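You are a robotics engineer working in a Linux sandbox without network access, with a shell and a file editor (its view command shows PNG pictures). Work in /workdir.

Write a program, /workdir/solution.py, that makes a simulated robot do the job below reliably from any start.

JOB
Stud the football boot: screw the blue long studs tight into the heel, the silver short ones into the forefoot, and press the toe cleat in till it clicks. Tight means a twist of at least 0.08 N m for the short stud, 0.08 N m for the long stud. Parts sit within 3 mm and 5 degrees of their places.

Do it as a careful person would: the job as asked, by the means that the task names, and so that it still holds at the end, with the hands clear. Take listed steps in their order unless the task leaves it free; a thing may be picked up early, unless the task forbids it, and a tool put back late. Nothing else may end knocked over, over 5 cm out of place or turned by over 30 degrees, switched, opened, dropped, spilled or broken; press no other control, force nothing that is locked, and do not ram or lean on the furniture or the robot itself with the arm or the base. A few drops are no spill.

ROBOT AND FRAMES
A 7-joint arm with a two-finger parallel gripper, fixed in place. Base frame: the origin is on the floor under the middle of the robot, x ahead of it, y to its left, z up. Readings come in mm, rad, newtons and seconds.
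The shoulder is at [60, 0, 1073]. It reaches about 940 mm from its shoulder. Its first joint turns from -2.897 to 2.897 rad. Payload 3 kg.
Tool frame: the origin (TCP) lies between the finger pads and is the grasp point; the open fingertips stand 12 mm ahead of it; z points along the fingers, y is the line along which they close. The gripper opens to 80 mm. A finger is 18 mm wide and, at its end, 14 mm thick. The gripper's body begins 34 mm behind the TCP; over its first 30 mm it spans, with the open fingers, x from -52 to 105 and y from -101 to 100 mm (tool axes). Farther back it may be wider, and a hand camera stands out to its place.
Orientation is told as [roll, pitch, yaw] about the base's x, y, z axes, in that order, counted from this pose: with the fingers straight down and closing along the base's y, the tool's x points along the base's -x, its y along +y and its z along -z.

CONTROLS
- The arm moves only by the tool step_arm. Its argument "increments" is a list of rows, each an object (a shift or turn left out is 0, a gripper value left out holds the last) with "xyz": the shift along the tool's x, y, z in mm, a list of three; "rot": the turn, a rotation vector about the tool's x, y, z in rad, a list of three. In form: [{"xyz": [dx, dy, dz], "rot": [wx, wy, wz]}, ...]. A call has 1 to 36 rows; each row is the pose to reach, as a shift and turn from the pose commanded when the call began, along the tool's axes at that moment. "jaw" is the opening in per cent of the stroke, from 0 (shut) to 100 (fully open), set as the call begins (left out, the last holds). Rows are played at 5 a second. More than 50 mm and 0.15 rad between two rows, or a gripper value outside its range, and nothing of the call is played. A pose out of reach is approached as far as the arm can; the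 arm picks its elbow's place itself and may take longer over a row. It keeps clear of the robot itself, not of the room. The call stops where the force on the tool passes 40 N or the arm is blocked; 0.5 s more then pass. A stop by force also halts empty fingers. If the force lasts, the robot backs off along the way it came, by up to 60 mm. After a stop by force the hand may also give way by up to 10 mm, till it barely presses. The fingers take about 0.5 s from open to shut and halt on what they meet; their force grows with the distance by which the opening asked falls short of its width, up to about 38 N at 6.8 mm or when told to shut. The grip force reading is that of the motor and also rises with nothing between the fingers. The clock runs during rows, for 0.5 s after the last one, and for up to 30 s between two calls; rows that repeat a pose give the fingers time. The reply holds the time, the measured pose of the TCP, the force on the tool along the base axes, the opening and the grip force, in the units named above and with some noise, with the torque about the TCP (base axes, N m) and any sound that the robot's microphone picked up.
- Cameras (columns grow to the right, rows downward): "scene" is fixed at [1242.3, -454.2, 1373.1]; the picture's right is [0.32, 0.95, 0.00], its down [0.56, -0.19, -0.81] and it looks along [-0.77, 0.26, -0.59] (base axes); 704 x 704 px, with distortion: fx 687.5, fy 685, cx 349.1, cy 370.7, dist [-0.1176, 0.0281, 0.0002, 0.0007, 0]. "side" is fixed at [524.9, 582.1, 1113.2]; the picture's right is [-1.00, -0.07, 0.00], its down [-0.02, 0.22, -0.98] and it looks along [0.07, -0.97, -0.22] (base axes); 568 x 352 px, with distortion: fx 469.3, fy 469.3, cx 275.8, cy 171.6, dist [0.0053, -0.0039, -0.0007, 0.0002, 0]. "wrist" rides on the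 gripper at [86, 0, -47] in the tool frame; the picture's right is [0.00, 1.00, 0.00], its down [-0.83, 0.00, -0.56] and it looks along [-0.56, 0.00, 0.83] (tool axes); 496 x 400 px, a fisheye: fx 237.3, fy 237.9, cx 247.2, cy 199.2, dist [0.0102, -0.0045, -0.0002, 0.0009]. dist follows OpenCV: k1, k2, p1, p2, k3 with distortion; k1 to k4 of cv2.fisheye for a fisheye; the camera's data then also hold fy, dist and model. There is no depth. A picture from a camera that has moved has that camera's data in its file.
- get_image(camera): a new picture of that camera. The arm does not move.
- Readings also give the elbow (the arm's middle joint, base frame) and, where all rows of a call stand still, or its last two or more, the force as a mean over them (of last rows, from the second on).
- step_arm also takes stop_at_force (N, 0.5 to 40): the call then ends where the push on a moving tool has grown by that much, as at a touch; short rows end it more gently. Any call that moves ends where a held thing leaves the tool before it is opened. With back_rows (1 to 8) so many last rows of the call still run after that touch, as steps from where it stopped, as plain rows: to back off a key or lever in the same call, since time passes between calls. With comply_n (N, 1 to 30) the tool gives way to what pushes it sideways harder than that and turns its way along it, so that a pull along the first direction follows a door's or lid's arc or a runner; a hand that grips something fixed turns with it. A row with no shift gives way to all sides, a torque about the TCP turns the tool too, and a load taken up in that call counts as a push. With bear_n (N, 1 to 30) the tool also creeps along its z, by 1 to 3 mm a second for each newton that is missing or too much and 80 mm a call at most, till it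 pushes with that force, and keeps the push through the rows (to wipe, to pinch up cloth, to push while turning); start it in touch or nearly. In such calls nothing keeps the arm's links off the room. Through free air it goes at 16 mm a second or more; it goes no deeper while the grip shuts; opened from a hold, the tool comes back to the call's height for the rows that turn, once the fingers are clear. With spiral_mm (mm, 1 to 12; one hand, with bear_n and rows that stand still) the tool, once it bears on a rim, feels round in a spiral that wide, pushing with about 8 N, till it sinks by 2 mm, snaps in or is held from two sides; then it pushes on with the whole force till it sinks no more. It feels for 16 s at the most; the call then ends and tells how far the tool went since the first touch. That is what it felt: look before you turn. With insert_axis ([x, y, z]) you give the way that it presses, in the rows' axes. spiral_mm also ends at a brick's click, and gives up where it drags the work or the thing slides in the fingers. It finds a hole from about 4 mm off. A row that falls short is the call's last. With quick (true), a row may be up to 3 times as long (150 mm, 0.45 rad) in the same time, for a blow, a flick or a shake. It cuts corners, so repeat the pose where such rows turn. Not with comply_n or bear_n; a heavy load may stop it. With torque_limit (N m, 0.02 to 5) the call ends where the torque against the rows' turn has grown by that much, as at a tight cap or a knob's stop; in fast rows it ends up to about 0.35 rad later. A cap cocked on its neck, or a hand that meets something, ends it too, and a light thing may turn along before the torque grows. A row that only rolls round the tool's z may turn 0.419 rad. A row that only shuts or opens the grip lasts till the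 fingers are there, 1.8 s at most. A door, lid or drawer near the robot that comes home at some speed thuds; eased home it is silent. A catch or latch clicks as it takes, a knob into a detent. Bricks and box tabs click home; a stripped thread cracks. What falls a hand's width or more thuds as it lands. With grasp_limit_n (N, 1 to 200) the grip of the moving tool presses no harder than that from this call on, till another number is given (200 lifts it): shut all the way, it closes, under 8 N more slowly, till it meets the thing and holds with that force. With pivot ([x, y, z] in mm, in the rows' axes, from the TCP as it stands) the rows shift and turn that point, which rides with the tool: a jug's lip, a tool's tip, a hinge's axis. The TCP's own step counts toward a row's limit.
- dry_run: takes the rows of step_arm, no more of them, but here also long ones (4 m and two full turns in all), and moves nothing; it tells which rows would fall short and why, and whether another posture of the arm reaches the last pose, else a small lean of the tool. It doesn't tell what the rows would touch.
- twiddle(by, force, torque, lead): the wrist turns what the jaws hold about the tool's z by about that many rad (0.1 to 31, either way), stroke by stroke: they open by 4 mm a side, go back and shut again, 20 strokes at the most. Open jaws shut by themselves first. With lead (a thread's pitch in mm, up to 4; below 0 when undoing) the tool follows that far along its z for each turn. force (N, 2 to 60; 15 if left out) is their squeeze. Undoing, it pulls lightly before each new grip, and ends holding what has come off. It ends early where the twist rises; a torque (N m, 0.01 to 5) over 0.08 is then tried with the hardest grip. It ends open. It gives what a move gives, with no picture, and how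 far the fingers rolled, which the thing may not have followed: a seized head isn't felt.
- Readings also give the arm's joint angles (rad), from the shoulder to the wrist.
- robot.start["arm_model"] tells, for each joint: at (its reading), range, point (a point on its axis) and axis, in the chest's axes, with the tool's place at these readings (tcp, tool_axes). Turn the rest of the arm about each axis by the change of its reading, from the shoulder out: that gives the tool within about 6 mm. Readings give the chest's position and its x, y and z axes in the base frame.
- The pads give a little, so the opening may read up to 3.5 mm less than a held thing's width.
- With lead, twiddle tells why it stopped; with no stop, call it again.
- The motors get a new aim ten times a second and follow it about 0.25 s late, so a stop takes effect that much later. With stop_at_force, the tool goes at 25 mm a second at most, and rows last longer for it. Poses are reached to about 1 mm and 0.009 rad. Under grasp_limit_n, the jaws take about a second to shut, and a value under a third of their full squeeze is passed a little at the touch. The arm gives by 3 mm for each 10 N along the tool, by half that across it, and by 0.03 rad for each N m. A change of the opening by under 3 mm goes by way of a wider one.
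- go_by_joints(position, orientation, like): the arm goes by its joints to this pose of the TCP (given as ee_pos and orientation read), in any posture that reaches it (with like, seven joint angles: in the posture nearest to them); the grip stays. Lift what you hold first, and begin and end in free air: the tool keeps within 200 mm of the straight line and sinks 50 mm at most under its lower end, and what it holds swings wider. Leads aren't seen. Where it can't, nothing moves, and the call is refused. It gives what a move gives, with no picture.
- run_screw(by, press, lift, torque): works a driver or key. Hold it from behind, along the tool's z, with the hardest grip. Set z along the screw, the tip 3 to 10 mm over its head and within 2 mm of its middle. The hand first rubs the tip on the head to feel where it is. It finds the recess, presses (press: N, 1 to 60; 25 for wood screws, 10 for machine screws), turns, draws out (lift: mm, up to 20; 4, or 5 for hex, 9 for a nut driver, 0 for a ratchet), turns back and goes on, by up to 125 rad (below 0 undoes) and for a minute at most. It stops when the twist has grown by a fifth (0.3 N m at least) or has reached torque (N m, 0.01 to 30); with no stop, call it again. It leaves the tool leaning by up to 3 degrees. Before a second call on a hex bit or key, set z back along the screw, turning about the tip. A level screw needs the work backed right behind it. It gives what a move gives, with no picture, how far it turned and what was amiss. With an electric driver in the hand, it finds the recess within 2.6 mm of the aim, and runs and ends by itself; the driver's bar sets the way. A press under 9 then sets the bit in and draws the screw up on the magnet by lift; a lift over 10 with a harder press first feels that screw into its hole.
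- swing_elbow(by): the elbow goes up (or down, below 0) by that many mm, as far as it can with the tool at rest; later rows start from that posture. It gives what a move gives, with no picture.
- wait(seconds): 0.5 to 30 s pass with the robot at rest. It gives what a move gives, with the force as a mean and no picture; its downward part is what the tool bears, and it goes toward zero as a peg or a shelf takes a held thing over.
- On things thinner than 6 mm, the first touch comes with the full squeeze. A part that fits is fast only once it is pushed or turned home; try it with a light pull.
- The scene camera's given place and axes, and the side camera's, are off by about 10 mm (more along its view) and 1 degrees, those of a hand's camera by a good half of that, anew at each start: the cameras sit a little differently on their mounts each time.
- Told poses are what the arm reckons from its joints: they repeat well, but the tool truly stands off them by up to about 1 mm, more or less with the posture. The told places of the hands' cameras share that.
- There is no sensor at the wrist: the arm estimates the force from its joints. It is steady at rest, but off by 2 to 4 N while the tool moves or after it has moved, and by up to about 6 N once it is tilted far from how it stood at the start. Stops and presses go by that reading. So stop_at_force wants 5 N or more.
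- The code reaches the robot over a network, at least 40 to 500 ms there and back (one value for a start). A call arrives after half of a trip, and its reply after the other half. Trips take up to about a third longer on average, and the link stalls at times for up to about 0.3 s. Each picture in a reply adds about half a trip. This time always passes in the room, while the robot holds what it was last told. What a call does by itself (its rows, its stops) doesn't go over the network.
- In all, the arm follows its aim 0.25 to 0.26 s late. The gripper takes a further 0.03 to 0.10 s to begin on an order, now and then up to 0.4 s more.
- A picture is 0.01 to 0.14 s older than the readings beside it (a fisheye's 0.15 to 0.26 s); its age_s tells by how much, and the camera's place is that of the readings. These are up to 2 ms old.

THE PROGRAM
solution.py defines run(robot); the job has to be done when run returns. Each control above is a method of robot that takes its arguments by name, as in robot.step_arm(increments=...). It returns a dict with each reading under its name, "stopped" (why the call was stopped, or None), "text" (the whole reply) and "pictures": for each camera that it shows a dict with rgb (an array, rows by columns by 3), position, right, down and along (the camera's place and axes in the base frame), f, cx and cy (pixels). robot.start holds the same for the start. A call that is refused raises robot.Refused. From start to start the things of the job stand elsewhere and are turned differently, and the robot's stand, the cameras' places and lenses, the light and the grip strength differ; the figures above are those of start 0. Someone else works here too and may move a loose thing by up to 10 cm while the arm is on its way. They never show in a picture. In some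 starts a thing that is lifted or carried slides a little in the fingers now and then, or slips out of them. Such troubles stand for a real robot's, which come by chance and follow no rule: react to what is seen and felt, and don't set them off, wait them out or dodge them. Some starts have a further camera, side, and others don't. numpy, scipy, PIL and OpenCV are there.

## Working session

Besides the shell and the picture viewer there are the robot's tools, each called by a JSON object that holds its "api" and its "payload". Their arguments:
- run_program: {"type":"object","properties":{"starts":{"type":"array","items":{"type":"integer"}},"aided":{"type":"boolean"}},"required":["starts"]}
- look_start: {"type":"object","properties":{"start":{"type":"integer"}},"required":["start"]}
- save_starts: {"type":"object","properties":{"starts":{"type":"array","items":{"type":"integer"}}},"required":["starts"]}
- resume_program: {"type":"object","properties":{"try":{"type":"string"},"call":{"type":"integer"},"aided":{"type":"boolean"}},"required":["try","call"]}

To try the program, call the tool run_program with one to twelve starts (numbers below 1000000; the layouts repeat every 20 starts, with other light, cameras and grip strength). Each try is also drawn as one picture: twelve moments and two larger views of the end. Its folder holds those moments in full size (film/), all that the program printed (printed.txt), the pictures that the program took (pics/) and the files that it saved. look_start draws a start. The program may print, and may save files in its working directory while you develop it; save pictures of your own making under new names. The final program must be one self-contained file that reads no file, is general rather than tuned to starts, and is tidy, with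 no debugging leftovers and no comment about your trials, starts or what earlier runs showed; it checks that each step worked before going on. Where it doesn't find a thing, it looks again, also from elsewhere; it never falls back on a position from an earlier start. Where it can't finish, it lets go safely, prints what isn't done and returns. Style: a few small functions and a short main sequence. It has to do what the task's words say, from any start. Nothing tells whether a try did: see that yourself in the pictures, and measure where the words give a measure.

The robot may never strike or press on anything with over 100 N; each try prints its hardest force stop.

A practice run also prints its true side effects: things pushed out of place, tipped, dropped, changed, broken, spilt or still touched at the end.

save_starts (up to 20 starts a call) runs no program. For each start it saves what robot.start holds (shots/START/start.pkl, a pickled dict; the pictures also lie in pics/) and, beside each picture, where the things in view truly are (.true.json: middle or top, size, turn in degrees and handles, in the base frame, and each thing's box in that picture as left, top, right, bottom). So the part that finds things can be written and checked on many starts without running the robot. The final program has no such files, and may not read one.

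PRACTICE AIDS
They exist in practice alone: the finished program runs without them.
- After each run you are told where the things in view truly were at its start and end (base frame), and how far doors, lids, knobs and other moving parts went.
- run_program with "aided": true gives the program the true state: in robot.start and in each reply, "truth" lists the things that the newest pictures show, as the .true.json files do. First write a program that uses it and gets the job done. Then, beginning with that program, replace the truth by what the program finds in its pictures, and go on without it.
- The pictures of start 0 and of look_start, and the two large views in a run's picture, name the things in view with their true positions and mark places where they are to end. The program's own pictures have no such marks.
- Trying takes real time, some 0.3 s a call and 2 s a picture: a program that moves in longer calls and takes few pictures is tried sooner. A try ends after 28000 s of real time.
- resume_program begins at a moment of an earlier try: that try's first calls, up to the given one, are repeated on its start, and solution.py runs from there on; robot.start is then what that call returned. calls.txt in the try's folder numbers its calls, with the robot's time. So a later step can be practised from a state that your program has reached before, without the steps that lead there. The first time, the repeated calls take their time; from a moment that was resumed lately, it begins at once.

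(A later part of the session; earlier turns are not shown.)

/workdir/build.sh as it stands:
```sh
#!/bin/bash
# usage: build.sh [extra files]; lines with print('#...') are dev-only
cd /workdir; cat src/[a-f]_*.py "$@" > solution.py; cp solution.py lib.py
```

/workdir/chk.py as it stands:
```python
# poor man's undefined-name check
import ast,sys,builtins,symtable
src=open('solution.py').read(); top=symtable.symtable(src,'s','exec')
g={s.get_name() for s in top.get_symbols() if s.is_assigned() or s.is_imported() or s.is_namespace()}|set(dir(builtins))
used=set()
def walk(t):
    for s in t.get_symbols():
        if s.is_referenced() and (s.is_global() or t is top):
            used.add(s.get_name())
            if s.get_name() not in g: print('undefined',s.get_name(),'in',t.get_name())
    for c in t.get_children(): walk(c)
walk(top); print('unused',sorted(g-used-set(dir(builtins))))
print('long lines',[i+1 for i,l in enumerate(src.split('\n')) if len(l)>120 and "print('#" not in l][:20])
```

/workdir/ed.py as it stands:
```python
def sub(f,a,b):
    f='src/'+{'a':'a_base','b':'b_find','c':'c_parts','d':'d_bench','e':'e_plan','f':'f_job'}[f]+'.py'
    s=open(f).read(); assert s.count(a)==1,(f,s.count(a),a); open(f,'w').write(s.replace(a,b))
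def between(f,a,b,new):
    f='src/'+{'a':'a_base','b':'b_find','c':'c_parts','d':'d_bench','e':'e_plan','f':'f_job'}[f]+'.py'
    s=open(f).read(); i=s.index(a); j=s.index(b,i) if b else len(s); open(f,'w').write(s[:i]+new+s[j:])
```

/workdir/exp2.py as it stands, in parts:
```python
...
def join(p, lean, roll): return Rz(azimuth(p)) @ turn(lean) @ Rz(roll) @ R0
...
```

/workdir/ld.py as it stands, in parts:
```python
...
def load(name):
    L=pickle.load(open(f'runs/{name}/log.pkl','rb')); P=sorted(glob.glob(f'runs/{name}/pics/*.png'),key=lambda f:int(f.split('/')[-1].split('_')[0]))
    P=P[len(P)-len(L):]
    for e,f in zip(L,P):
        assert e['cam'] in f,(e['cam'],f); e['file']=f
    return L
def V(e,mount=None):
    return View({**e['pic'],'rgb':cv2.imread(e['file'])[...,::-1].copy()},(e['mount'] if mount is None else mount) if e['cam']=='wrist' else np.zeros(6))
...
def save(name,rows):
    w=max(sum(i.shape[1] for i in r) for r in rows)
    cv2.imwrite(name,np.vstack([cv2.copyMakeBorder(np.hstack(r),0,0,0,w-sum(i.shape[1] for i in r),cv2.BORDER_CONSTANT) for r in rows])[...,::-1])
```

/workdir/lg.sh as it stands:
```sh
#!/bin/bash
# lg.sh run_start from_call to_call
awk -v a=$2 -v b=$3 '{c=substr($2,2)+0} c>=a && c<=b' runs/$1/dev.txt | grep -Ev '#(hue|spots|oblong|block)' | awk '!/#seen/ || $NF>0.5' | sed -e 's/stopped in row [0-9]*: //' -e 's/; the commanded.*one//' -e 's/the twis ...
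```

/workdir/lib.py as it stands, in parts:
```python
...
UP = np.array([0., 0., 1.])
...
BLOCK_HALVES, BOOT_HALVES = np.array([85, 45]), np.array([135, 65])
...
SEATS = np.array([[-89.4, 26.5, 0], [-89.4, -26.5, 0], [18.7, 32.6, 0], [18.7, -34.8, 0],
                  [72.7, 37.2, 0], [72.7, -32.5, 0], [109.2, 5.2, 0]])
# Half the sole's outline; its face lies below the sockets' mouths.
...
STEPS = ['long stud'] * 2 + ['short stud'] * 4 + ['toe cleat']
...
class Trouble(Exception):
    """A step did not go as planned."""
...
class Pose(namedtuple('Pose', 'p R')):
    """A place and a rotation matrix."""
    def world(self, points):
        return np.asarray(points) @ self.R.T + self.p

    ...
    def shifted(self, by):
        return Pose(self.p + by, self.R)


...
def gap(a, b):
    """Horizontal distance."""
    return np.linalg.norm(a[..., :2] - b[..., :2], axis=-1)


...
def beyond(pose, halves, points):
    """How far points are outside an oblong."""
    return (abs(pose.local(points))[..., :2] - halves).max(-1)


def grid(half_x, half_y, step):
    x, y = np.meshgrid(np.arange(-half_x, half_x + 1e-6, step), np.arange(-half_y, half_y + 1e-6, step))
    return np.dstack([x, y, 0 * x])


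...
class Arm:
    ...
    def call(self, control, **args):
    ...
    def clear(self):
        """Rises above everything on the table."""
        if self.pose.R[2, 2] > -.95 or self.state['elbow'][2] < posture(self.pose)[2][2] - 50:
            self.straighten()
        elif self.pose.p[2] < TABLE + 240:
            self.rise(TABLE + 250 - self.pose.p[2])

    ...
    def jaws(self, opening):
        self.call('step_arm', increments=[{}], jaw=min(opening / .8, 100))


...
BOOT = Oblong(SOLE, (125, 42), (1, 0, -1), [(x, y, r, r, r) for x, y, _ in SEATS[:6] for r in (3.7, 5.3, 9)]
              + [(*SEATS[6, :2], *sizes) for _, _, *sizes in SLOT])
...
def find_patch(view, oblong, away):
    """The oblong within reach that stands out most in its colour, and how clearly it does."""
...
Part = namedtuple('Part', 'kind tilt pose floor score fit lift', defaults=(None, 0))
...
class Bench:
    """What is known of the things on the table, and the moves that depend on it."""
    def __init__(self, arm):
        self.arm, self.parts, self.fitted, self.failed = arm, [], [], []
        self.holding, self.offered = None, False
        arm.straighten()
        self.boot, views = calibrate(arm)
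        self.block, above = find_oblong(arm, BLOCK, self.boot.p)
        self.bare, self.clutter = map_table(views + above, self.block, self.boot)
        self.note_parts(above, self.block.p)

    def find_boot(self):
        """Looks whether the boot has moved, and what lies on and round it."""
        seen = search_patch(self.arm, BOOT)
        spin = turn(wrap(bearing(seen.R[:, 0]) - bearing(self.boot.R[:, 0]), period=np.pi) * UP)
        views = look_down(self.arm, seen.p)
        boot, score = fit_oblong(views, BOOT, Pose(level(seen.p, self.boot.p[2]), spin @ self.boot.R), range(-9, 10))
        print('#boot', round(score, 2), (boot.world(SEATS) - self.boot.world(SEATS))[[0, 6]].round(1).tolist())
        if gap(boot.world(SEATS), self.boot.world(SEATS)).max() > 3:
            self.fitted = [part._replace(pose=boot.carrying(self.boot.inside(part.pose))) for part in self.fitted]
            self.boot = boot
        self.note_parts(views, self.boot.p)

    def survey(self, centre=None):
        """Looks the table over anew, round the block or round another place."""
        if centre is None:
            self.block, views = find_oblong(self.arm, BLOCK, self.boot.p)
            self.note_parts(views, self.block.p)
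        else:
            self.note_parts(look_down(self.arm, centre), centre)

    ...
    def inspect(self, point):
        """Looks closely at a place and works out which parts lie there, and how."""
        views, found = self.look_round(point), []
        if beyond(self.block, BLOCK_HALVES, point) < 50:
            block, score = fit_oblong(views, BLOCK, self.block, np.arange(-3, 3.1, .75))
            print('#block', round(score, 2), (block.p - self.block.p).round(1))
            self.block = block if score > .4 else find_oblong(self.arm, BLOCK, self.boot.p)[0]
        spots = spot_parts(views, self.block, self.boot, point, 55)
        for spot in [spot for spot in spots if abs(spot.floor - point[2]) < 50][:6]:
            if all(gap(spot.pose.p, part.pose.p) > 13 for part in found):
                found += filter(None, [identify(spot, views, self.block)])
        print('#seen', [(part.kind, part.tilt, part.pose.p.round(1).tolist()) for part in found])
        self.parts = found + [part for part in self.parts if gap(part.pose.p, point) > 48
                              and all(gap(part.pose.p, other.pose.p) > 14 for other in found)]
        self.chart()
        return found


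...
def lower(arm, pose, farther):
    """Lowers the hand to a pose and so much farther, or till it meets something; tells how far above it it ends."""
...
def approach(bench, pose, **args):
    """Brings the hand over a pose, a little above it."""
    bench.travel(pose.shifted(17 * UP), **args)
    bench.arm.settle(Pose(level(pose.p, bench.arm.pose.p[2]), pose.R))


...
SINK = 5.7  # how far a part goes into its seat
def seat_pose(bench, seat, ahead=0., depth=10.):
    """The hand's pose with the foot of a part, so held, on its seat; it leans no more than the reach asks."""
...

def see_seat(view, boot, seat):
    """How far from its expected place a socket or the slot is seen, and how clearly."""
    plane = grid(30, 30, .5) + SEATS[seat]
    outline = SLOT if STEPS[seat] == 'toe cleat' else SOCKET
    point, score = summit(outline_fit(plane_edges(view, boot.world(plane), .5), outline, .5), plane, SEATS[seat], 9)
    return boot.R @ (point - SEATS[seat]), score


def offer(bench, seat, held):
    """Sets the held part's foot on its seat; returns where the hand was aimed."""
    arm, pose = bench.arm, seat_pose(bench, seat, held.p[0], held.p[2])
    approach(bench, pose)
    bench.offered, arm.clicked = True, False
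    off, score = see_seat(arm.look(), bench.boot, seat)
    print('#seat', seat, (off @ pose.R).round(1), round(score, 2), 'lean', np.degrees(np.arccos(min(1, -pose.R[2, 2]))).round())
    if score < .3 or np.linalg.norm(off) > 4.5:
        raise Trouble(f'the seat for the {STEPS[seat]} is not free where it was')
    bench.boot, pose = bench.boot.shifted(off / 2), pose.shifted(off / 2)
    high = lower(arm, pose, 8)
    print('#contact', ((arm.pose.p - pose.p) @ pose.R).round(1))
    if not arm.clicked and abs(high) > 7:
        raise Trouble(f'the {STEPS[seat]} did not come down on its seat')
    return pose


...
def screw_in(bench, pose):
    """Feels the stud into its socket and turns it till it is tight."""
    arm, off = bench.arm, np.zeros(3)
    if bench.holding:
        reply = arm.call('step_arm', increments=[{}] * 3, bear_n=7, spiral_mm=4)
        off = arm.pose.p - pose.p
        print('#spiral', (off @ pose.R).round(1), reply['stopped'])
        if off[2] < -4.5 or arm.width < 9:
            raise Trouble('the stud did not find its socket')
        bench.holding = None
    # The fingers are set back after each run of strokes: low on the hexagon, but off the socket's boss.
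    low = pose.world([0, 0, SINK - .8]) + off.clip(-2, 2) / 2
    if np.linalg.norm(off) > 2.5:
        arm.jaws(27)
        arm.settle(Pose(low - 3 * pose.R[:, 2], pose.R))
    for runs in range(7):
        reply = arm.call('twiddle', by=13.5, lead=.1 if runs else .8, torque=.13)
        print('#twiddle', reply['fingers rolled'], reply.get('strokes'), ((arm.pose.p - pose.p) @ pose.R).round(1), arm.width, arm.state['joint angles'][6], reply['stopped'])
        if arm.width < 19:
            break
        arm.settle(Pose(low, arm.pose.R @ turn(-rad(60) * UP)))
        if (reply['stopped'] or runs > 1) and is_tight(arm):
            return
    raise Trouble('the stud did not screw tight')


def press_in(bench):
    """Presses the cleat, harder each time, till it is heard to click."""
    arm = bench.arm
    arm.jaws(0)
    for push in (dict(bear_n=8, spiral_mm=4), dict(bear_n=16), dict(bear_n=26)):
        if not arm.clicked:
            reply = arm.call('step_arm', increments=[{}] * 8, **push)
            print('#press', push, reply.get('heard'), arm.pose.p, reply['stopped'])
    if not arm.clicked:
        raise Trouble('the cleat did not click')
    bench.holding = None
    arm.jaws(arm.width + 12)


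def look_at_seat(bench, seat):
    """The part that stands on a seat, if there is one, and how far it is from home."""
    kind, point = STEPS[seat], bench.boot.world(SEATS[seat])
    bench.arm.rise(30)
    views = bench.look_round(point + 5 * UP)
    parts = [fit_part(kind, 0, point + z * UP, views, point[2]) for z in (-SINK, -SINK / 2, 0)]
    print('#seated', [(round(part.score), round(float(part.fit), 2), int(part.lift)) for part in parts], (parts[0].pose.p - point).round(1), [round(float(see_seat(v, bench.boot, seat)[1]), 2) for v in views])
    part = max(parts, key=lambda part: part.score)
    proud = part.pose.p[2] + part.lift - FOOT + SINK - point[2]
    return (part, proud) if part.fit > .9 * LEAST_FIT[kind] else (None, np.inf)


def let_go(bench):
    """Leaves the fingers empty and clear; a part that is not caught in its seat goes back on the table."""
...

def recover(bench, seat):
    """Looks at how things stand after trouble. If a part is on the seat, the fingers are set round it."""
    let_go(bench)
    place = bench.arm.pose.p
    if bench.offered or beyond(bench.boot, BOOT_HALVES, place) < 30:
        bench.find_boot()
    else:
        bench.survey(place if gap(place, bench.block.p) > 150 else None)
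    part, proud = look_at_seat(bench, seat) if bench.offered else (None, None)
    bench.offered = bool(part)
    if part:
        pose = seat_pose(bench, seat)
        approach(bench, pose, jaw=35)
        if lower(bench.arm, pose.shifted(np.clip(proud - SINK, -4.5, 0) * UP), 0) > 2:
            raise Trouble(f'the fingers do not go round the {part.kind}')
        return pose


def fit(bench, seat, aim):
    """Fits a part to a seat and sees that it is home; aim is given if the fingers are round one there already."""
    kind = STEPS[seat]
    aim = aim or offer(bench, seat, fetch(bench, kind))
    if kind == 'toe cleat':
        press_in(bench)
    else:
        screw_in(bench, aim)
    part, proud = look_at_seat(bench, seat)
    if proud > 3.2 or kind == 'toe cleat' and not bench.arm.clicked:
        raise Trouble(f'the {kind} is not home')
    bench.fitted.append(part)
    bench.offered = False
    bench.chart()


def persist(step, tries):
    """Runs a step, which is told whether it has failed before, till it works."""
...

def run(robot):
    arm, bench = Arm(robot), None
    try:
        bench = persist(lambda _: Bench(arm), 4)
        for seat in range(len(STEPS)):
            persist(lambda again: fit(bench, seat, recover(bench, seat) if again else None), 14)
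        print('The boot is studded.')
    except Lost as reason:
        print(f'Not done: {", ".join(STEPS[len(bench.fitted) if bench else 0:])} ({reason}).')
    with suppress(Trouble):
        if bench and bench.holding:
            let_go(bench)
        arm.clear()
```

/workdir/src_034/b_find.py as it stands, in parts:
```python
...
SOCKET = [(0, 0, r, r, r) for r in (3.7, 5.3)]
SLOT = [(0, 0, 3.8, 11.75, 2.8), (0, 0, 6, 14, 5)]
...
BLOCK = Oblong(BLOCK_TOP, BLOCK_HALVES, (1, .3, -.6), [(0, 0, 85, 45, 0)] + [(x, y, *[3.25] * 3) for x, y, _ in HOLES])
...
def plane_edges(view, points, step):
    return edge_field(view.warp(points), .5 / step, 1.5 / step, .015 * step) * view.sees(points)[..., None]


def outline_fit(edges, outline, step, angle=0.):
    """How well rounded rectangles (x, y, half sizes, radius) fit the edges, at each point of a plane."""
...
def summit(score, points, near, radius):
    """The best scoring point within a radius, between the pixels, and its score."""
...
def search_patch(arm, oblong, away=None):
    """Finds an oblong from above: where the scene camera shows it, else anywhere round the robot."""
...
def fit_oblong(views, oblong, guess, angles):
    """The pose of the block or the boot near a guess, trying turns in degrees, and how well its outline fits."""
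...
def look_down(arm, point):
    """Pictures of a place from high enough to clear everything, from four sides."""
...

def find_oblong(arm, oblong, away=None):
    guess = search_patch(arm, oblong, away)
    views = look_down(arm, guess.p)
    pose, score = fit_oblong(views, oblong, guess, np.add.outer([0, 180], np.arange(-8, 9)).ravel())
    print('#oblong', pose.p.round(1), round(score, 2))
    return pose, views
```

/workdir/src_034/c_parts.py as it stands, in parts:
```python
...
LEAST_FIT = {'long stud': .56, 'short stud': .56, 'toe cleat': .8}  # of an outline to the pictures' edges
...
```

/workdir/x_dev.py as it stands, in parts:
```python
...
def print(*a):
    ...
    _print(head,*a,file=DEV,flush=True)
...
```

```bash
cd /workdir && python3 - <<'E'
from ed import *
sub('a',"[72.7, -32.5, 0], [109.2, 5.2, 0]])","[72.7, -32.5, 0], [110.5, 5.6, 0]])")
between('b','def find_oblong',None,'''def find_block(arm, boot):
    """The stud block's pose, and the pictures from above that show it."""
    guess = search_patch(arm, BLOCK, boot.p)
    views = look_down(arm, guess.p)
    block, score = fit_oblong(views, BLOCK, guess, np.add.outer([0, 180], np.arange(-8, 9)).ravel())
    print('#oblong', block.p.round(1), round(score, 2))
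    if score < .4:
        raise Trouble('the stud block is not to be made out')
    return block, views
''')
sub('d',"self.block, above = find_oblong(arm, BLOCK, self.boot.p)","self.block, above = find_block(arm, self.boot)")
sub('d',"self.block, views = find_oblong(self.arm, BLOCK, self.boot.p)","self.block, views = find_block(self.arm, self.boot)")
sub('d',"find_oblong(self.arm, BLOCK, self.boot.p)[0]","find_block(self.arm, self.boot)[0]")
sub('d',"""        if gap(boot.world(SEATS), self.boot.world(SEATS)).max() > 3:""","""        if score > .15 and gap(boot.world(SEATS), self.boot.world(SEATS)).max() > 3:""")
between('f','def see_seat','def offer','''def see_seat(view, boot, seat):
    """How far from its expected place a seat is seen, and how clearly; the slot's ends are unsure at a slant."""
    plane = grid(30, 30, .5) + SEATS[seat]
    outline, trust = (SLOT, [1, .4, 1]) if STEPS[seat] == 'toe cleat' else (SOCKET, 1)
    point, score = summit(outline_fit(plane_edges(view, boot.world(plane), .5), outline, .5), plane, SEATS[seat], 9)
    return boot.R @ ((point - SEATS[seat]) * trust), score


''')
sub('f',"""        reply = arm.call('step_arm', increments=[{}] * 3, bear_n=7, spiral_mm=4)""","""        arm.call('step_arm', increments=[{}] * 3, bear_n=7, spiral_mm=4)""")
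sub('f',"""print('#spiral', (off @ pose.R).round(1), reply['stopped'])""","""print('#spiral', (off @ pose.R).round(1), arm.state['stopped'])""")
sub('f',"""    arm = bench.arm
    arm.jaws(0)
    for push""","""    arm = bench.arm
    for push""")
sub('f',"""            reply = arm.call('step_arm', increments=[{}] * 8, **push)
            print('#press', push, reply.get('heard'), arm.pose.p, reply['stopped'])""","""            arm.call('step_arm', increments=[{}] * 8, **push)
            print('#press', push, arm.state.get('heard'), arm.pose.p, arm.state['stopped'])""")
sub('f',"return (part, proud) if part.fit > .9 * LEAST_FIT[kind] else (None, np.inf)","return (part, proud) if part.fit > (.7 if kind == 'toe cleat' else .58) else (None, np.inf)")
between('f','def recover','def fit(','''def grip_on_seat(bench, seat):
    """Shuts the fingers on the part that stands on a seat, if there is one; returns where they were aimed."""
    arm, pose = bench.arm, seat_pose(bench, seat)
    part, proud = look_at_seat(bench, seat)
    if part:
        approach(bench, pose, jaw=35)
        if lower(arm, pose.shifted(np.clip(proud - SINK, -4.5, 0) * UP), 0) > 2:
            raise Trouble(f'the fingers do not go round the {part.kind}')
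        arm.jaws(0)
        if arm.width > 9:
            return pose
        let_go(bench)
    bench.at_seat = False


def recover(bench, seat):
    """Looks at how things stand after trouble; gives an aim if a part on the seat has been gripped again."""
    place = bench.arm.pose.p
    bench.at_seat |= beyond(bench.boot, BOOT_HALVES, place) < 30
    let_go(bench)
    if bench.at_seat:
        bench.find_boot()
        return grip_on_seat(bench, seat)
    bench.survey(place if gap(place, bench.block.p) > 150 else None)


''')
between('f','def run(robot)',None,'''def retire(arm, bench):
    """Ends with the fingers empty and the hand well clear."""
    if bench and len(bench.fitted) < len(STEPS):
        with suppress(Trouble):
            let_go(bench)
    with suppress(Trouble):
        arm.clear()


def run(robot):
    arm, bench = Arm(robot), None
    try:
        bench = persist(lambda _: Bench(arm), 4)
        for seat in range(len(STEPS)):
            persist(lambda again: fit(bench, seat, recover(bench, seat) if again else None), 14)
        print('The boot is studded.')
    except Lost as reason:
        print(f'Not done: {", ".join(STEPS[len(bench.fitted) if bench else 0:])} ({reason}).')
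    retire(arm, bench)
''')
E
sed -i 's/bench\.offered/bench.at_seat/g; s/self\.offered/self.at_seat/g' src/*.py; grep -n "offered\|at_seat" src/*.py; tail -c 300 src/b_find.py | cat -A | tail -4; head -5 src/c_parts.py; ./build.sh; python3 chk.py
```

```text
src/d_bench.py:57:        self.holding, self.at_seat = None, False
src/f_job.py:144:    bench.at_seat, arm.clicked = True, False
src/f_job.py:209:def look_at_seat(bench, seat):
src/f_job.py:236:    part, proud = look_at_seat(bench, seat)
src/f_job.py:245:    bench.at_seat = False
src/f_job.py:251:    bench.at_seat |= beyond(bench.boot, BOOT_HALVES, place) < 30
src/f_job.py:253:    if bench.at_seat:
src/f_job.py:267:    part, proud = look_at_seat(bench, seat)
src/f_job.py:271:    bench.at_seat = False
    print('#oblong', block.p.round(1), round(score, 2))$
    if score < .4:$
        raise Trouble('the stud block is not to be made out')$
    return block, views$


# ---------------------------------------------------------------- the studs and the cleat

FOOT = 9.5  # from a part's origin, where it is held, down to the end of its pin or tongue
unused ['_', 'run']
long lines []
```

```bash
cd /workdir && cat > x_exp.py <<'E'


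# ---- experiment: forced troubles on a partial job
MODE=[None]; DONE=set()
def once(k):
    if k in DONE: return False
    DONE.add(k); return True
_offer=offer
def offer(bench,seat,held):
    pose=_offer(bench,seat,held)
    if MODE[0]==0 and seat==6 and not bench.arm.clicked and once('c'): raise Trouble('TEST holding at slot')
    if MODE[0]==1 and once(seat): bench.arm.jaws(28); bench.holding=None; raise Trouble('TEST let go on seat')
    if MODE[0]==2 and seat==0 and once('h'): raise Trouble('TEST holding at socket')
    return pose
_call2=Arm.call
def call2(self,control,**args):
    r=_call2(self,control,**args)
    if control=='twiddle' and MODE[0]==0 and once('t'): raise Trouble('TEST after twiddle')
    return r
Arm.call=call2
_las=look_at_seat
def look_at_seat(bench,seat):
    part,proud=_las(bench,seat)
    if MODE[0]==2 and not part and once('f'): print('TEST false positive'); return Part(STEPS[seat],0,None,0,0),0
    return part,proud
def _run(robot):
    arm=Arm(robot); bench=persist(lambda _: Bench(arm), 4)
    MODE[0]=0 if bench.boot.p[1]<-300 else 1 if bench.boot.p[1]<300 else 2; print('mode',MODE[0])
    for seat in (0,6):
        persist(lambda again: fit(bench, seat, recover(bench, seat) if again else None), 5)
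    retire(arm,bench)
E
./build.sh x_dev.py x_exp.py; python3 chk.py | head -3; cat src/[a-f]_*.py > lib.py
```

```text
unused ['_']
long lines [1183, 1198, 1203, 1208]
```

{"api": "run_program", "payload": {"starts": [142,144,151], "aided": true}}

```text
start 142: the program ran to its end; ended at 755 s after 276 calls; force stops 0; side effects: none; picture: runs/035_start142/film.png
truly, at the start (base frame, mm): football boot middle [432.0, -441.0, 792.0], turned -41.0 degrees; short stud middle [297.0, -552.0, 729.0], turned 13.0 degrees; short stud middle [156.0, -693.0, 729.0], turned -73.0 degrees; short stud middle [98.0, -622.0, 729.0], turned -106.0 degrees; short stud middle [206.0, -688.0, 729.0], turned -106.0 degrees; long stud middle [263.0, -574.0, 742.0], turned -135.0 degrees; long stud middle [197.0, -509.0, 728.0], turned 82.0 degrees; toe cleat middle [183.0, -602.0, 746.0], turned -81.0 degrees
truly, at the end (base frame, mm): football boot middle [432.0, -441.0, 792.0], turned -41.0 degrees; short stud middle [297.0, -552.0, 729.0], turned 13.0 degrees; short stud middle [156.0, -693.0, 729.0], turned -73.0 degrees; short stud middle [98.0, -622.0, 729.0], turned -106.0 degrees; short stud middle [206.0, -688.0, 729.0], turned -106.0 degrees; long stud middle [383.0, -362.0, 871.0], turned -18.0 degrees; long stud middle [197.0, -509.0, 728.0], turned 82.0 degrees; toe cleat middle [519.0, -509.0, 869.0], turned 139.0 degrees; bamboo lacing stick middle [704.0, -456.0, 722.0], turned 20.0 degrees; cream polishing rag middle [629.0, -746.0, 726.0], its own corners [[591.0, -672.0, 723.0], [592.0, -674.0, 729.0], [705.0, -771.0, 729.0], [706.0, -767.0, 723.0]], 55% lying open; black canvas shoe middle [725.0, -699.0, 764.0], turned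 124.0 degrees; stud block middle [205.0, -601.0, 731.0], turned -135.0 degrees; white sneaker middle [874.0, -457.0, 773.0], turned -99.0 degrees; black canvas shoe middle [833.0, -678.0, 764.0], turned -51.0 degrees
truly, parts that move: shoe cleaner spray trigger turns from 0 (shut) to 20 (open) degrees: -0 at the start, -0 to -0 on the way, -0 at the end
60s c38 mode 0
161s c62 Setback: TEST after twiddle.
622s c210 Setback: TEST holding at slot.
755s c276 real 925 cpu 137 MB 205

start 144: the program ran to its end; ended at 980 s after 364 calls; force stops 0; side effects: none; picture: runs/035_start144/film.png
truly, at the start (base frame, mm): football boot middle [553.0, -14.0, 792.0], turned -136.0 degrees; short stud middle [458.0, -462.0, 729.0], turned 1.0 degrees; short stud middle [583.0, -283.0, 729.0], turned -1.0 degrees; short stud middle [460.0, -315.0, 729.0], turned -96.0 degrees; short stud middle [445.0, -377.0, 729.0], turned -24.0 degrees; long stud middle [449.0, -434.0, 728.0], turned 92.0 degrees; long stud middle [592.0, -381.0, 728.0], turned -136.0 degrees; toe cleat middle [507.0, -280.0, 730.0], turned -32.0 degrees; stud block middle [520.0, -380.0, 731.0], turned -90.0 degrees
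truly, at the end (base frame, mm): football boot middle [553.0, -14.0, 792.0], turned -136.0 degrees; short stud middle [458.0, -462.0, 729.0], turned 1.0 degrees; short stud middle [583.0, -283.0, 729.0], turned -1.0 degrees; short stud middle [460.0, -315.0, 729.0], turned -96.0 degrees; short stud middle [445.0, -377.0, 729.0], turned -24.0 degrees; long stud middle [636.0, 28.0, 871.0], turned 31.0 degrees; long stud middle [592.0, -381.0, 728.0], turned -136.0 degrees; toe cleat middle [477.0, -95.0, 869.0], turned -137.0 degrees; stud block middle [520.0, -380.0, 731.0], turned -90.0 degrees; bamboo lacing stick middle [770.0, 75.0, 722.0], turned 65.0 degrees
truly, parts that move: shoe cleaner spray trigger turns from 0 (shut) to 20 (open) degrees: -0 at the start, -0 to -0 on the way, -0 at the end
66s c38 mode 1
285s c129 Setback: TEST let go on seat.
744s c259 Setback: TEST let go on seat.
819s c291 Setback: the cleat did not click.
895s c323 Setback: the cleat did not click.
980s c364 real 1162 cpu 154 MB 205

start 151: the program ran to its end; ended at 858 s after 303 calls; force stops 0; side effects: none; picture: runs/035_start151/film.png
truly, at the start (base frame, mm): football boot middle [150.0, 678.0, 794.0], turned 74.0 degrees; short stud middle [216.0, 454.0, 729.0], turned -90.0 degrees; short stud middle [413.0, 406.0, 729.0], turned -32.0 degrees; short stud middle [327.0, 329.0, 729.0], turned -98.0 degrees; short stud middle [286.0, 520.0, 729.0], turned 37.0 degrees; long stud middle [228.0, 416.0, 732.0], turned -38.0 degrees; long stud middle [263.0, 392.0, 732.0], turned 17.0 degrees; toe cleat middle [298.0, 480.0, 746.0], turned -77.0 degrees; stud block middle [318.0, 417.0, 731.0], turned -45.0 degrees
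truly, at the end (base frame, mm): football boot middle [150.0, 679.0, 794.0], turned 74.0 degrees; short stud middle [216.0, 454.0, 729.0], turned -90.0 degrees; short stud middle [413.0, 406.0, 729.0], turned -32.0 degrees; short stud middle [327.0, 329.0, 729.0], turned -98.0 degrees; short stud middle [286.0, 520.0, 729.0], turned 37.0 degrees; long stud middle [99.0, 599.0, 872.0], turned -2.0 degrees; long stud middle [210.0, 398.0, 728.0], turned 107.0 degrees; toe cleat middle [175.0, 785.0, 872.0], turned -107.0 degrees; bamboo lacing stick middle [208.0, 856.0, 722.0], turned 113.0 degrees; white sneaker middle [174.0, 1086.0, 773.0], turned -9.0 degrees; black canvas shoe middle [416.0, 937.0, 764.0], turned -146.0 degrees; cream polishing rag middle [463.0, 841.0, 726.0], its own corners [[389.0, 804.0, 723.0], [392.0, 804.0, 729.0], [488.0, 917.0, 729.0], [485.0, 918.0, 723.0]], 55% lying open; striped lace middle [128.0, 1114.0, 750.0]; black canvas shoe middle [395.0, 1045.0, 764.0], turned 39.0 degrees
truly, parts that move: shoe cleaner spray trigger turns from 0 (shut) to 20 (open) degrees: -0 at the start, -0 to -0 on the way, -0 at the end
97s c49 Setback: the boot or the stud block is not to be seen.
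175s c89 mode 2
222s c108 Setback: TEST holding at socket.
858s c303 real 1030 cpu 164 MB 203
```

```bash
cd /workdir; ./lg.sh 035_start144 245 364 210 | grep -v "#views\|#survey\|#fit"; echo; ./lg.sh 035_start151 0 200 200 | grep -v "#views\|#fit"
```

```text
c245 #seen [('toe cleat', 0, [500.7, -248.7, 729.5])]
c245 #grip 0.3 margin 3.5 angles [102. 0. -0.] in hand [ 0. -0. 10.] open 21.9 release None
c249 #lowered False [-0.3 -0. 0.1]
c250 #width 11.2 expected 11.9 force 42.3
c256 #seat 6 [2.4 0.5 0. ] 0.9 lean 0.0
c258 #contact [0.4 0.2 0.2]
c259 Setback: TEST let go on seat.
c259 #state [477.4, -96.6, 884.5] 28.1 [1.2, -1.2, -0.1] [142.1, -18.9, 1388.9] None []
c274 #boot 0.6 [[-0.5, 1.1, -0.0], [-0.2, 0.7, -0.0]]
c282 #seated [(273, 0.85, 2), (305, 0.9, 0), (311, 0.9, -2)] [-0.4 -0.2 3.8] [0.71, 0.81, 0.72]
c289 #press {'bear_n': 8, 'spiral_mm': 4} None [478. -95.6 882.8] it sank and bears again, or is held from two sides
c290 #press {'bear_n': 16} None [478.8 -95.9 882. ] None
c291 #press {'bear_n': 26} None [479.1 -96. 881.9] None
c291 Setback: the cleat did not click.
c291 #state [479.1, -96.0, 881.9] 11.0 [-6.7, -0.5, 27.4] [145.0, -21.0, 1387.8] None []
c306 #boot 0.61 [[-0.4, 0.9, -0.0], [-0.1, 0.6, -0.0]]
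c314 #seated [(301, 0.89, 2), (327, 0.93, 1), (331, 0.93, -2)] [ 0. -0.2 3.8] [0.75, 0.74, 0.74]
c321 #press {'bear_n': 8, 'spiral_mm': 4} None [476.1 -93. 883.2] it sank and bears again, or is held from two sides
c322 #press {'bear_n': 16} None [477.1 -93.9 882.6] None
c323 #press {'bear_n': 26} None [477.4 -94.3 880.6] None
c323 Setback: the cleat did not click.
c323 #state [477.4, -94.3, 880.6] 11.0 [-2.6, -2.9, 25.6] [145.1, -20.8, 1388.2] None []
c338 #boot 0.61 [[-0.5, 0.9, -0.0], [-0.2, 0.5, -0.0]]
c346 #seated [(535, 1.24, 1), (531, 1.24, -2), (129, 0.63, 1)] [-1. 1. 3.8] [0.83, 0.87, 0.94]
c353 #heard snap
c353 #press {'bear_n': 8, 'spiral_mm': 4} snap [477.4 -95.6 879.1] it sank and bears again, or is held from two sides
c362 #seated [(518, 1.19, -1), (439, 1.07, -2), (174, 0.69, -2)] [-0.6 0.7 3.8] [0.83, 0.93, 0.77]
c364 real 1162 cpu 154 MB 205
c364 #state [467.2, -119.1, 960.3] 79.9 [0.8, -1.8, 1.0] [92.0, 38.0, 1395.9] None []

c24 #adjust [-5.981, 5.351, -4.671, -0.002, 0.002, 0.002, 148.411, 677.869, 0.01, -0.004, 0.029] 866.1 47 0.3
c49 Setback: the boot or the stud block is not to be seen.
c49 #state [41.7, -619.2, 1059.6] 80.0 [-0.9, -0.5, 1.4] [109.1, -153.8, 1357.0] None ['row 1']
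c75 #adjust [-6.03, 5.763, -4.74, -0.0, 0.002, 0.005, 148.31, 677.837, 0.011, -0.002, 0.026] 866.2 47 0.18
c89 #survey s0.90@214,455 s0.67@413,406 s0.60@286,522 l0.54@226,417 s0.54@326,327 l0.53@261,392 s0.34@291,480 s0.28@303,482 s0.21@245,274
c89 mode 2
c89 #state [322.4, 428.0, 964.8] 80.0 [-1.2, 0.3, -0.7] [106.0, 72.9, 1387.7] None []
c96 #seen [('short stud', 0, [215.3, 454.1, 729.5]), ('long stud', 0, [226.3, 416.1, 729.5]), ('long stud', 0, [261.3, 392.6, 729.5])]
c96 #grip 0.32 margin 3.5 angles [-125. 0. -0.] in hand [ 0. -0. 10.] open 26.6 release None
c100 #lowered False [ 0.2 0.1 -0.3]
c101 #width 15.6 expected 16.6 force 24.2
c106 #seat 0 [-0.5 -0.7 -0. ] 0.85 lean 0.0
c108 #contact [ 0.2 -0.1 1.1]
c108 Setback: TEST holding at socket.
c108 #state [98.0, 600.0, 883.4] 15.6 [-1.5, -1.3, 0.8] [28.1, 203.9, 1326.0] the force on the tool changed by as much as was asked; the commanded pose now lies on the row's line, as far along as the 
c124 #boot 0.63 [[-1.1, -0.0, 0.0], [0.4, -0.7, 0.0]]
c124 #survey s1.04@215,454 l0.79@261,393 s0.67@413,406 s0.60@286,522 s0.54@326,327 s0.34@291,480 s0.28@303,482 s0.21@245,274 s0.38@-47,708 s0.31@28,668 s0.30@40,700 s0.30@-81,680 s0.28@32,683 s0.27@45
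c132 #seated [(139, 0.72, 2), (304, 0.94, 1), (314, 0.95, -1)] [ 1. -0.5 3.8] [0.49, 0.44, 0.42]
c138 #twiddle 13.509 6 [ 0.8 -1.2 1.6] 25.6 0.932 None
c140 #twiddle 13.509 6 [-0. -1.5 6.1] 25.9 0.902 None
c142 #twiddle 10.594 6 [ 0.6 -1.3 6.5] 25.9 0.073 TORQ
c145 #twist -0.32
c145 #tight [15.4, 16.7] 23.6
c154 #seated [(242, 0.93, -1), (229, 0.82, -2), (-19, 0.42, -2)] [ 0.2 -0.1 3.8] [0.55, 0.7, 0.59]
c161 #seen [('short stud', 0, [411.8, 406.1, 729.5])]
c168 #seen [('short stud', 0, [284.8, 520.6, 729.5])]
c175 #seen [('short stud', 0, [326.3, 329.1, 729.5])]
c183 #seen []
c189 #seen []
c196 #seen []
```

```bash
cd /workdir && cat > z.py <<'E'
from ld import *
L=load('035_start151'); boot=Pose(*L[-1]['extra']['boot'])
S=[e for e in L if e['who'].startswith('search_patch')][:12]
rows=[[],[]]
for e in S:
    v=V(e); 
    pose,sc=find_patch(v,BLOCK,boot.p); print(e['call'],e['cam'],e['who'],pose.p,round(float(sc),2),np.round(e['pose'][0]))
for e in S[2:5]+S[9:12]:
    rows[0 if len(rows[0])<3 else 1].append(cv2.resize(V(e).rgb,(496,400)))
save('v/a.png',rows)
E
python3 z.py
```

```text
5 scene search_patch/calibrate [340. 400. 736.] 1.89 [ 168.  570. 1073.]
8 wrist search_patch/calibrate [185. 885. 736.] 1.04 [ 150.  645. 1060.]
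26 scene search_patch/find_block [ 245. -555.  736.] 1.35 [145. 670. 970.]
31 wrist search_patch/find_block [ -95. -885.  736.] 0.91 [ 235. -526. 1062.]
35 wrist search_patch/find_block [710. 550. 736.] 0.76 [ 679.    0. 1060.]
38 wrist search_patch/find_block [320. 415. 736.] 1.11 [ 492.  445. 1060.]
41 wrist search_patch/find_block [415. 825. 736.] 0.91 [  42.  620. 1060.]
46 wrist search_patch/find_block [ 670. -655.  736.] 0.57 [ 492. -444. 1061.]
49 wrist search_patch/find_block [ 265. -470.  736.] 0.77 [  42. -619. 1060.]
54 scene search_patch/calibrate [340. 400. 736.] 1.89 [  43. -580. 1073.]
59 wrist search_patch/calibrate [195. 880. 736.] 1.03 [ 149.  643. 1063.]
77 scene search_patch/find_block [ 65. 360. 736.] 1.04 [149. 675. 970.]
```

View /workdir/v/a.png

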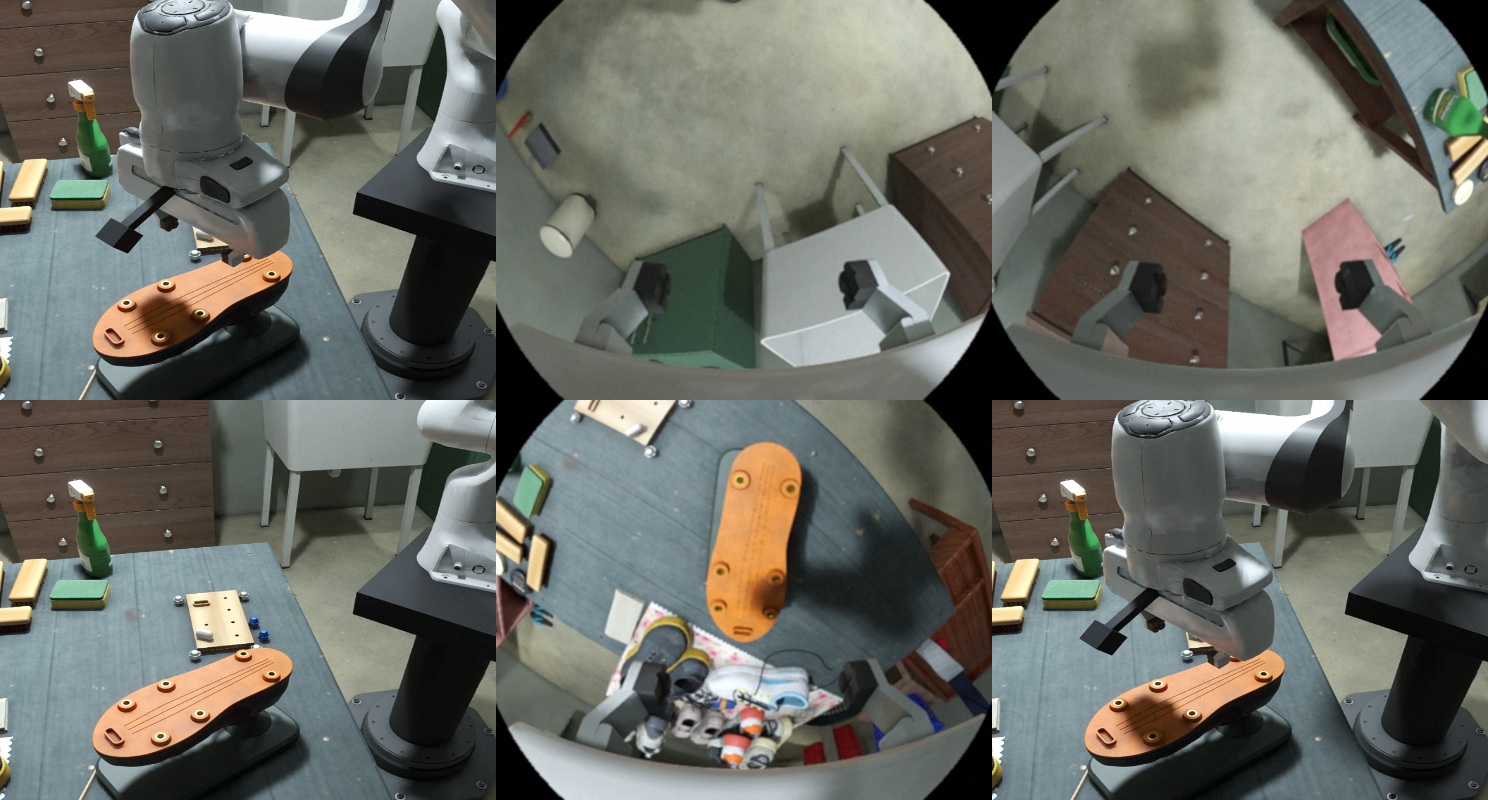

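```bash
cd /workdir && ./lg.sh 035_start151 155 310 200 | grep -v "#views\|#fit"; cat > z.py <<'E'
from ld import *
L=load('035_start151'); last=None
for e in L:
    T=sorted(tuple(t['centre']) for t in e['truth'] or [] if t['name']=='long stud' and t['centre'][2]<800)
    if T and T!=last: print(e['call'],e['who'],T,np.round(e['pose'][0])); last=T
import os
B=[];S=[]
for d in sorted(glob.glob('runs/028*')+glob.glob('runs/03[045]*')):
    try: L=load(d[5:])
    except Exception as x: continue
    E=[e for e in L if e['who'].startswith('search_patch') and e['cam']=='wrist']
    if len(E)<2: continue
    b,s0=find_patch(V(E[0]),BOOT,None); k=[e for e in E if 'find_oblong' in e['who'] or 'find_block' in e['who']]
    if k: B.append((round(float(s0),2),round(float(find_patch(V(k[0]),BLOCK,b.p)[1]),2),len([e for e in k if e['call']<60])))
print(sorted(b[0] for b in B)); print(sorted(b[1] for b in B)); print([b[2] for b in B])
E
python3 z.py
```

```text
c161 #seen [('short stud', 0, [411.8, 406.1, 729.5])]
c168 #seen [('short stud', 0, [284.8, 520.6, 729.5])]
c175 #seen [('short stud', 0, [326.3, 329.1, 729.5])]
c183 #seen []
c189 #seen []
c196 #seen []
c209 #survey s0.25@65,799 s0.25@176,812^ s0.25@95,838 s0.24@282,843 s0.23@90,434 s0.22@61,830 s0.22@220,761^ s0.21@33,574 s0.86@215,456 s0.61@413,406 l0.60@209,398 s0.58@286,523 s0.57@325,327 s0.27@29
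c217 #seen [('short stud', 0, [215.5, 454.5, 729.5])]
c224 #seen [('short stud', 0, [411.6, 406.2, 729.5])]
c232 #seen [('short stud', 0, [284.5, 520.3, 729.5])]
c239 #seen [('short stud', 0, [326.6, 329.2, 729.5])]
c247 #seen []
c256 #seen [('short stud', 0, [411.6, 405.7, 729.5])]
c265 #survey s0.82@412,406 s0.83@327,329 s0.25@95,838 s0.24@282,843 s0.23@90,434 s0.21@33,574 l0.60@209,398 s0.22@246,273 s0.20@569,413 s0.53@284,520 s0.50@214,449 s0.30@101,581^ s0.28@288,486 s0.26@4
c272 #seen []
c279 #seen [('short stud', 0, [284.8, 520.4, 729.5]), ('toe cleat', 0, [296.7, 479.6, 745.5])]
c279 #grip 0.3 margin 3.5 angles [-168. 0. -0.] in hand [ 0. -0. 10.] open 21.9 release None
c284 #lowered False [0.3 0.6 0.6]
c286 #width 11.3 expected 11.9 force 23.9
c291 #seat 6 [ 0.6 -0. -0. ] 0.92 lean 0.0
c293 #heard snap
c293 #contact [ 0.7 -0.2 5.8]
c301 #seated [(362, 0.99, 0), (339, 0.95, -2), (104, 0.6, -2)] [-0.5 -0.4 3.8] [0.69, 0.68, 0.88]
c303 real 1030 cpu 164 MB 203
c303 #state [151.1, 777.0, 962.0] 79.8 [-0.7, 2.2, 0.1] [122.0, 297.1, 1192.9] None []
5 search_patch/calibrate [(228.0, 416.0, 732.0), (263.0, 392.0, 732.0)] [ 168.  570. 1073.]
103 take/fetch [(226.0, 416.0, 758.0), (263.0, 392.0, 732.0)] [226. 416. 764.]
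106 offer/offer [(263.0, 392.0, 732.0)] [ 98. 600. 902.]
178 look_round/inspect [(210.0, 398.0, 728.0)] [-53. 684. 817.]
[2.17, 2.17, 2.17, 2.2, 2.21, 2.24, 2.27, 2.27, 2.32, 2.36, 2.39, 2.39, 2.44, 2.46, 2.46, 2.49, 2.51, 2.54, 2.55, 2.57, 2.61, 2.64, 2.65, 2.66, 2.69, 2.71, 2.74, 2.81, 2.85, 2.87, 2.87, 2.87, 2.9, 2.92, 2.96, 2.97, 3.08, 3.42]
[0.73, 0.77, 0.91, 1.42, 1.71, 1.95, 2.02, 2.08, 2.17, 2.17, 2.22, 2.28, 2.28, 2.34, 2.44, 2.47, 2.51, 2.54, 2.55, 2.57, 2.58, 2.61, 2.67, 2.69, 2.72, 2.73, 2.76, 2.78, 2.79, 2.82, 2.88, 2.92, 2.92, 2.93, 2.99, 3.0, 3.06, 3.09]
[1, 1, 1, 1, 1, 1, 1, 1, 1, 1, 1, 1, 1, 1, 1, 3, 1, 1, 1, 1, 1, 1, 1, 1, 1, 3, 1, 1, 1, 1, 1, 1, 1, 1, 1, 1, 1, 6]
```

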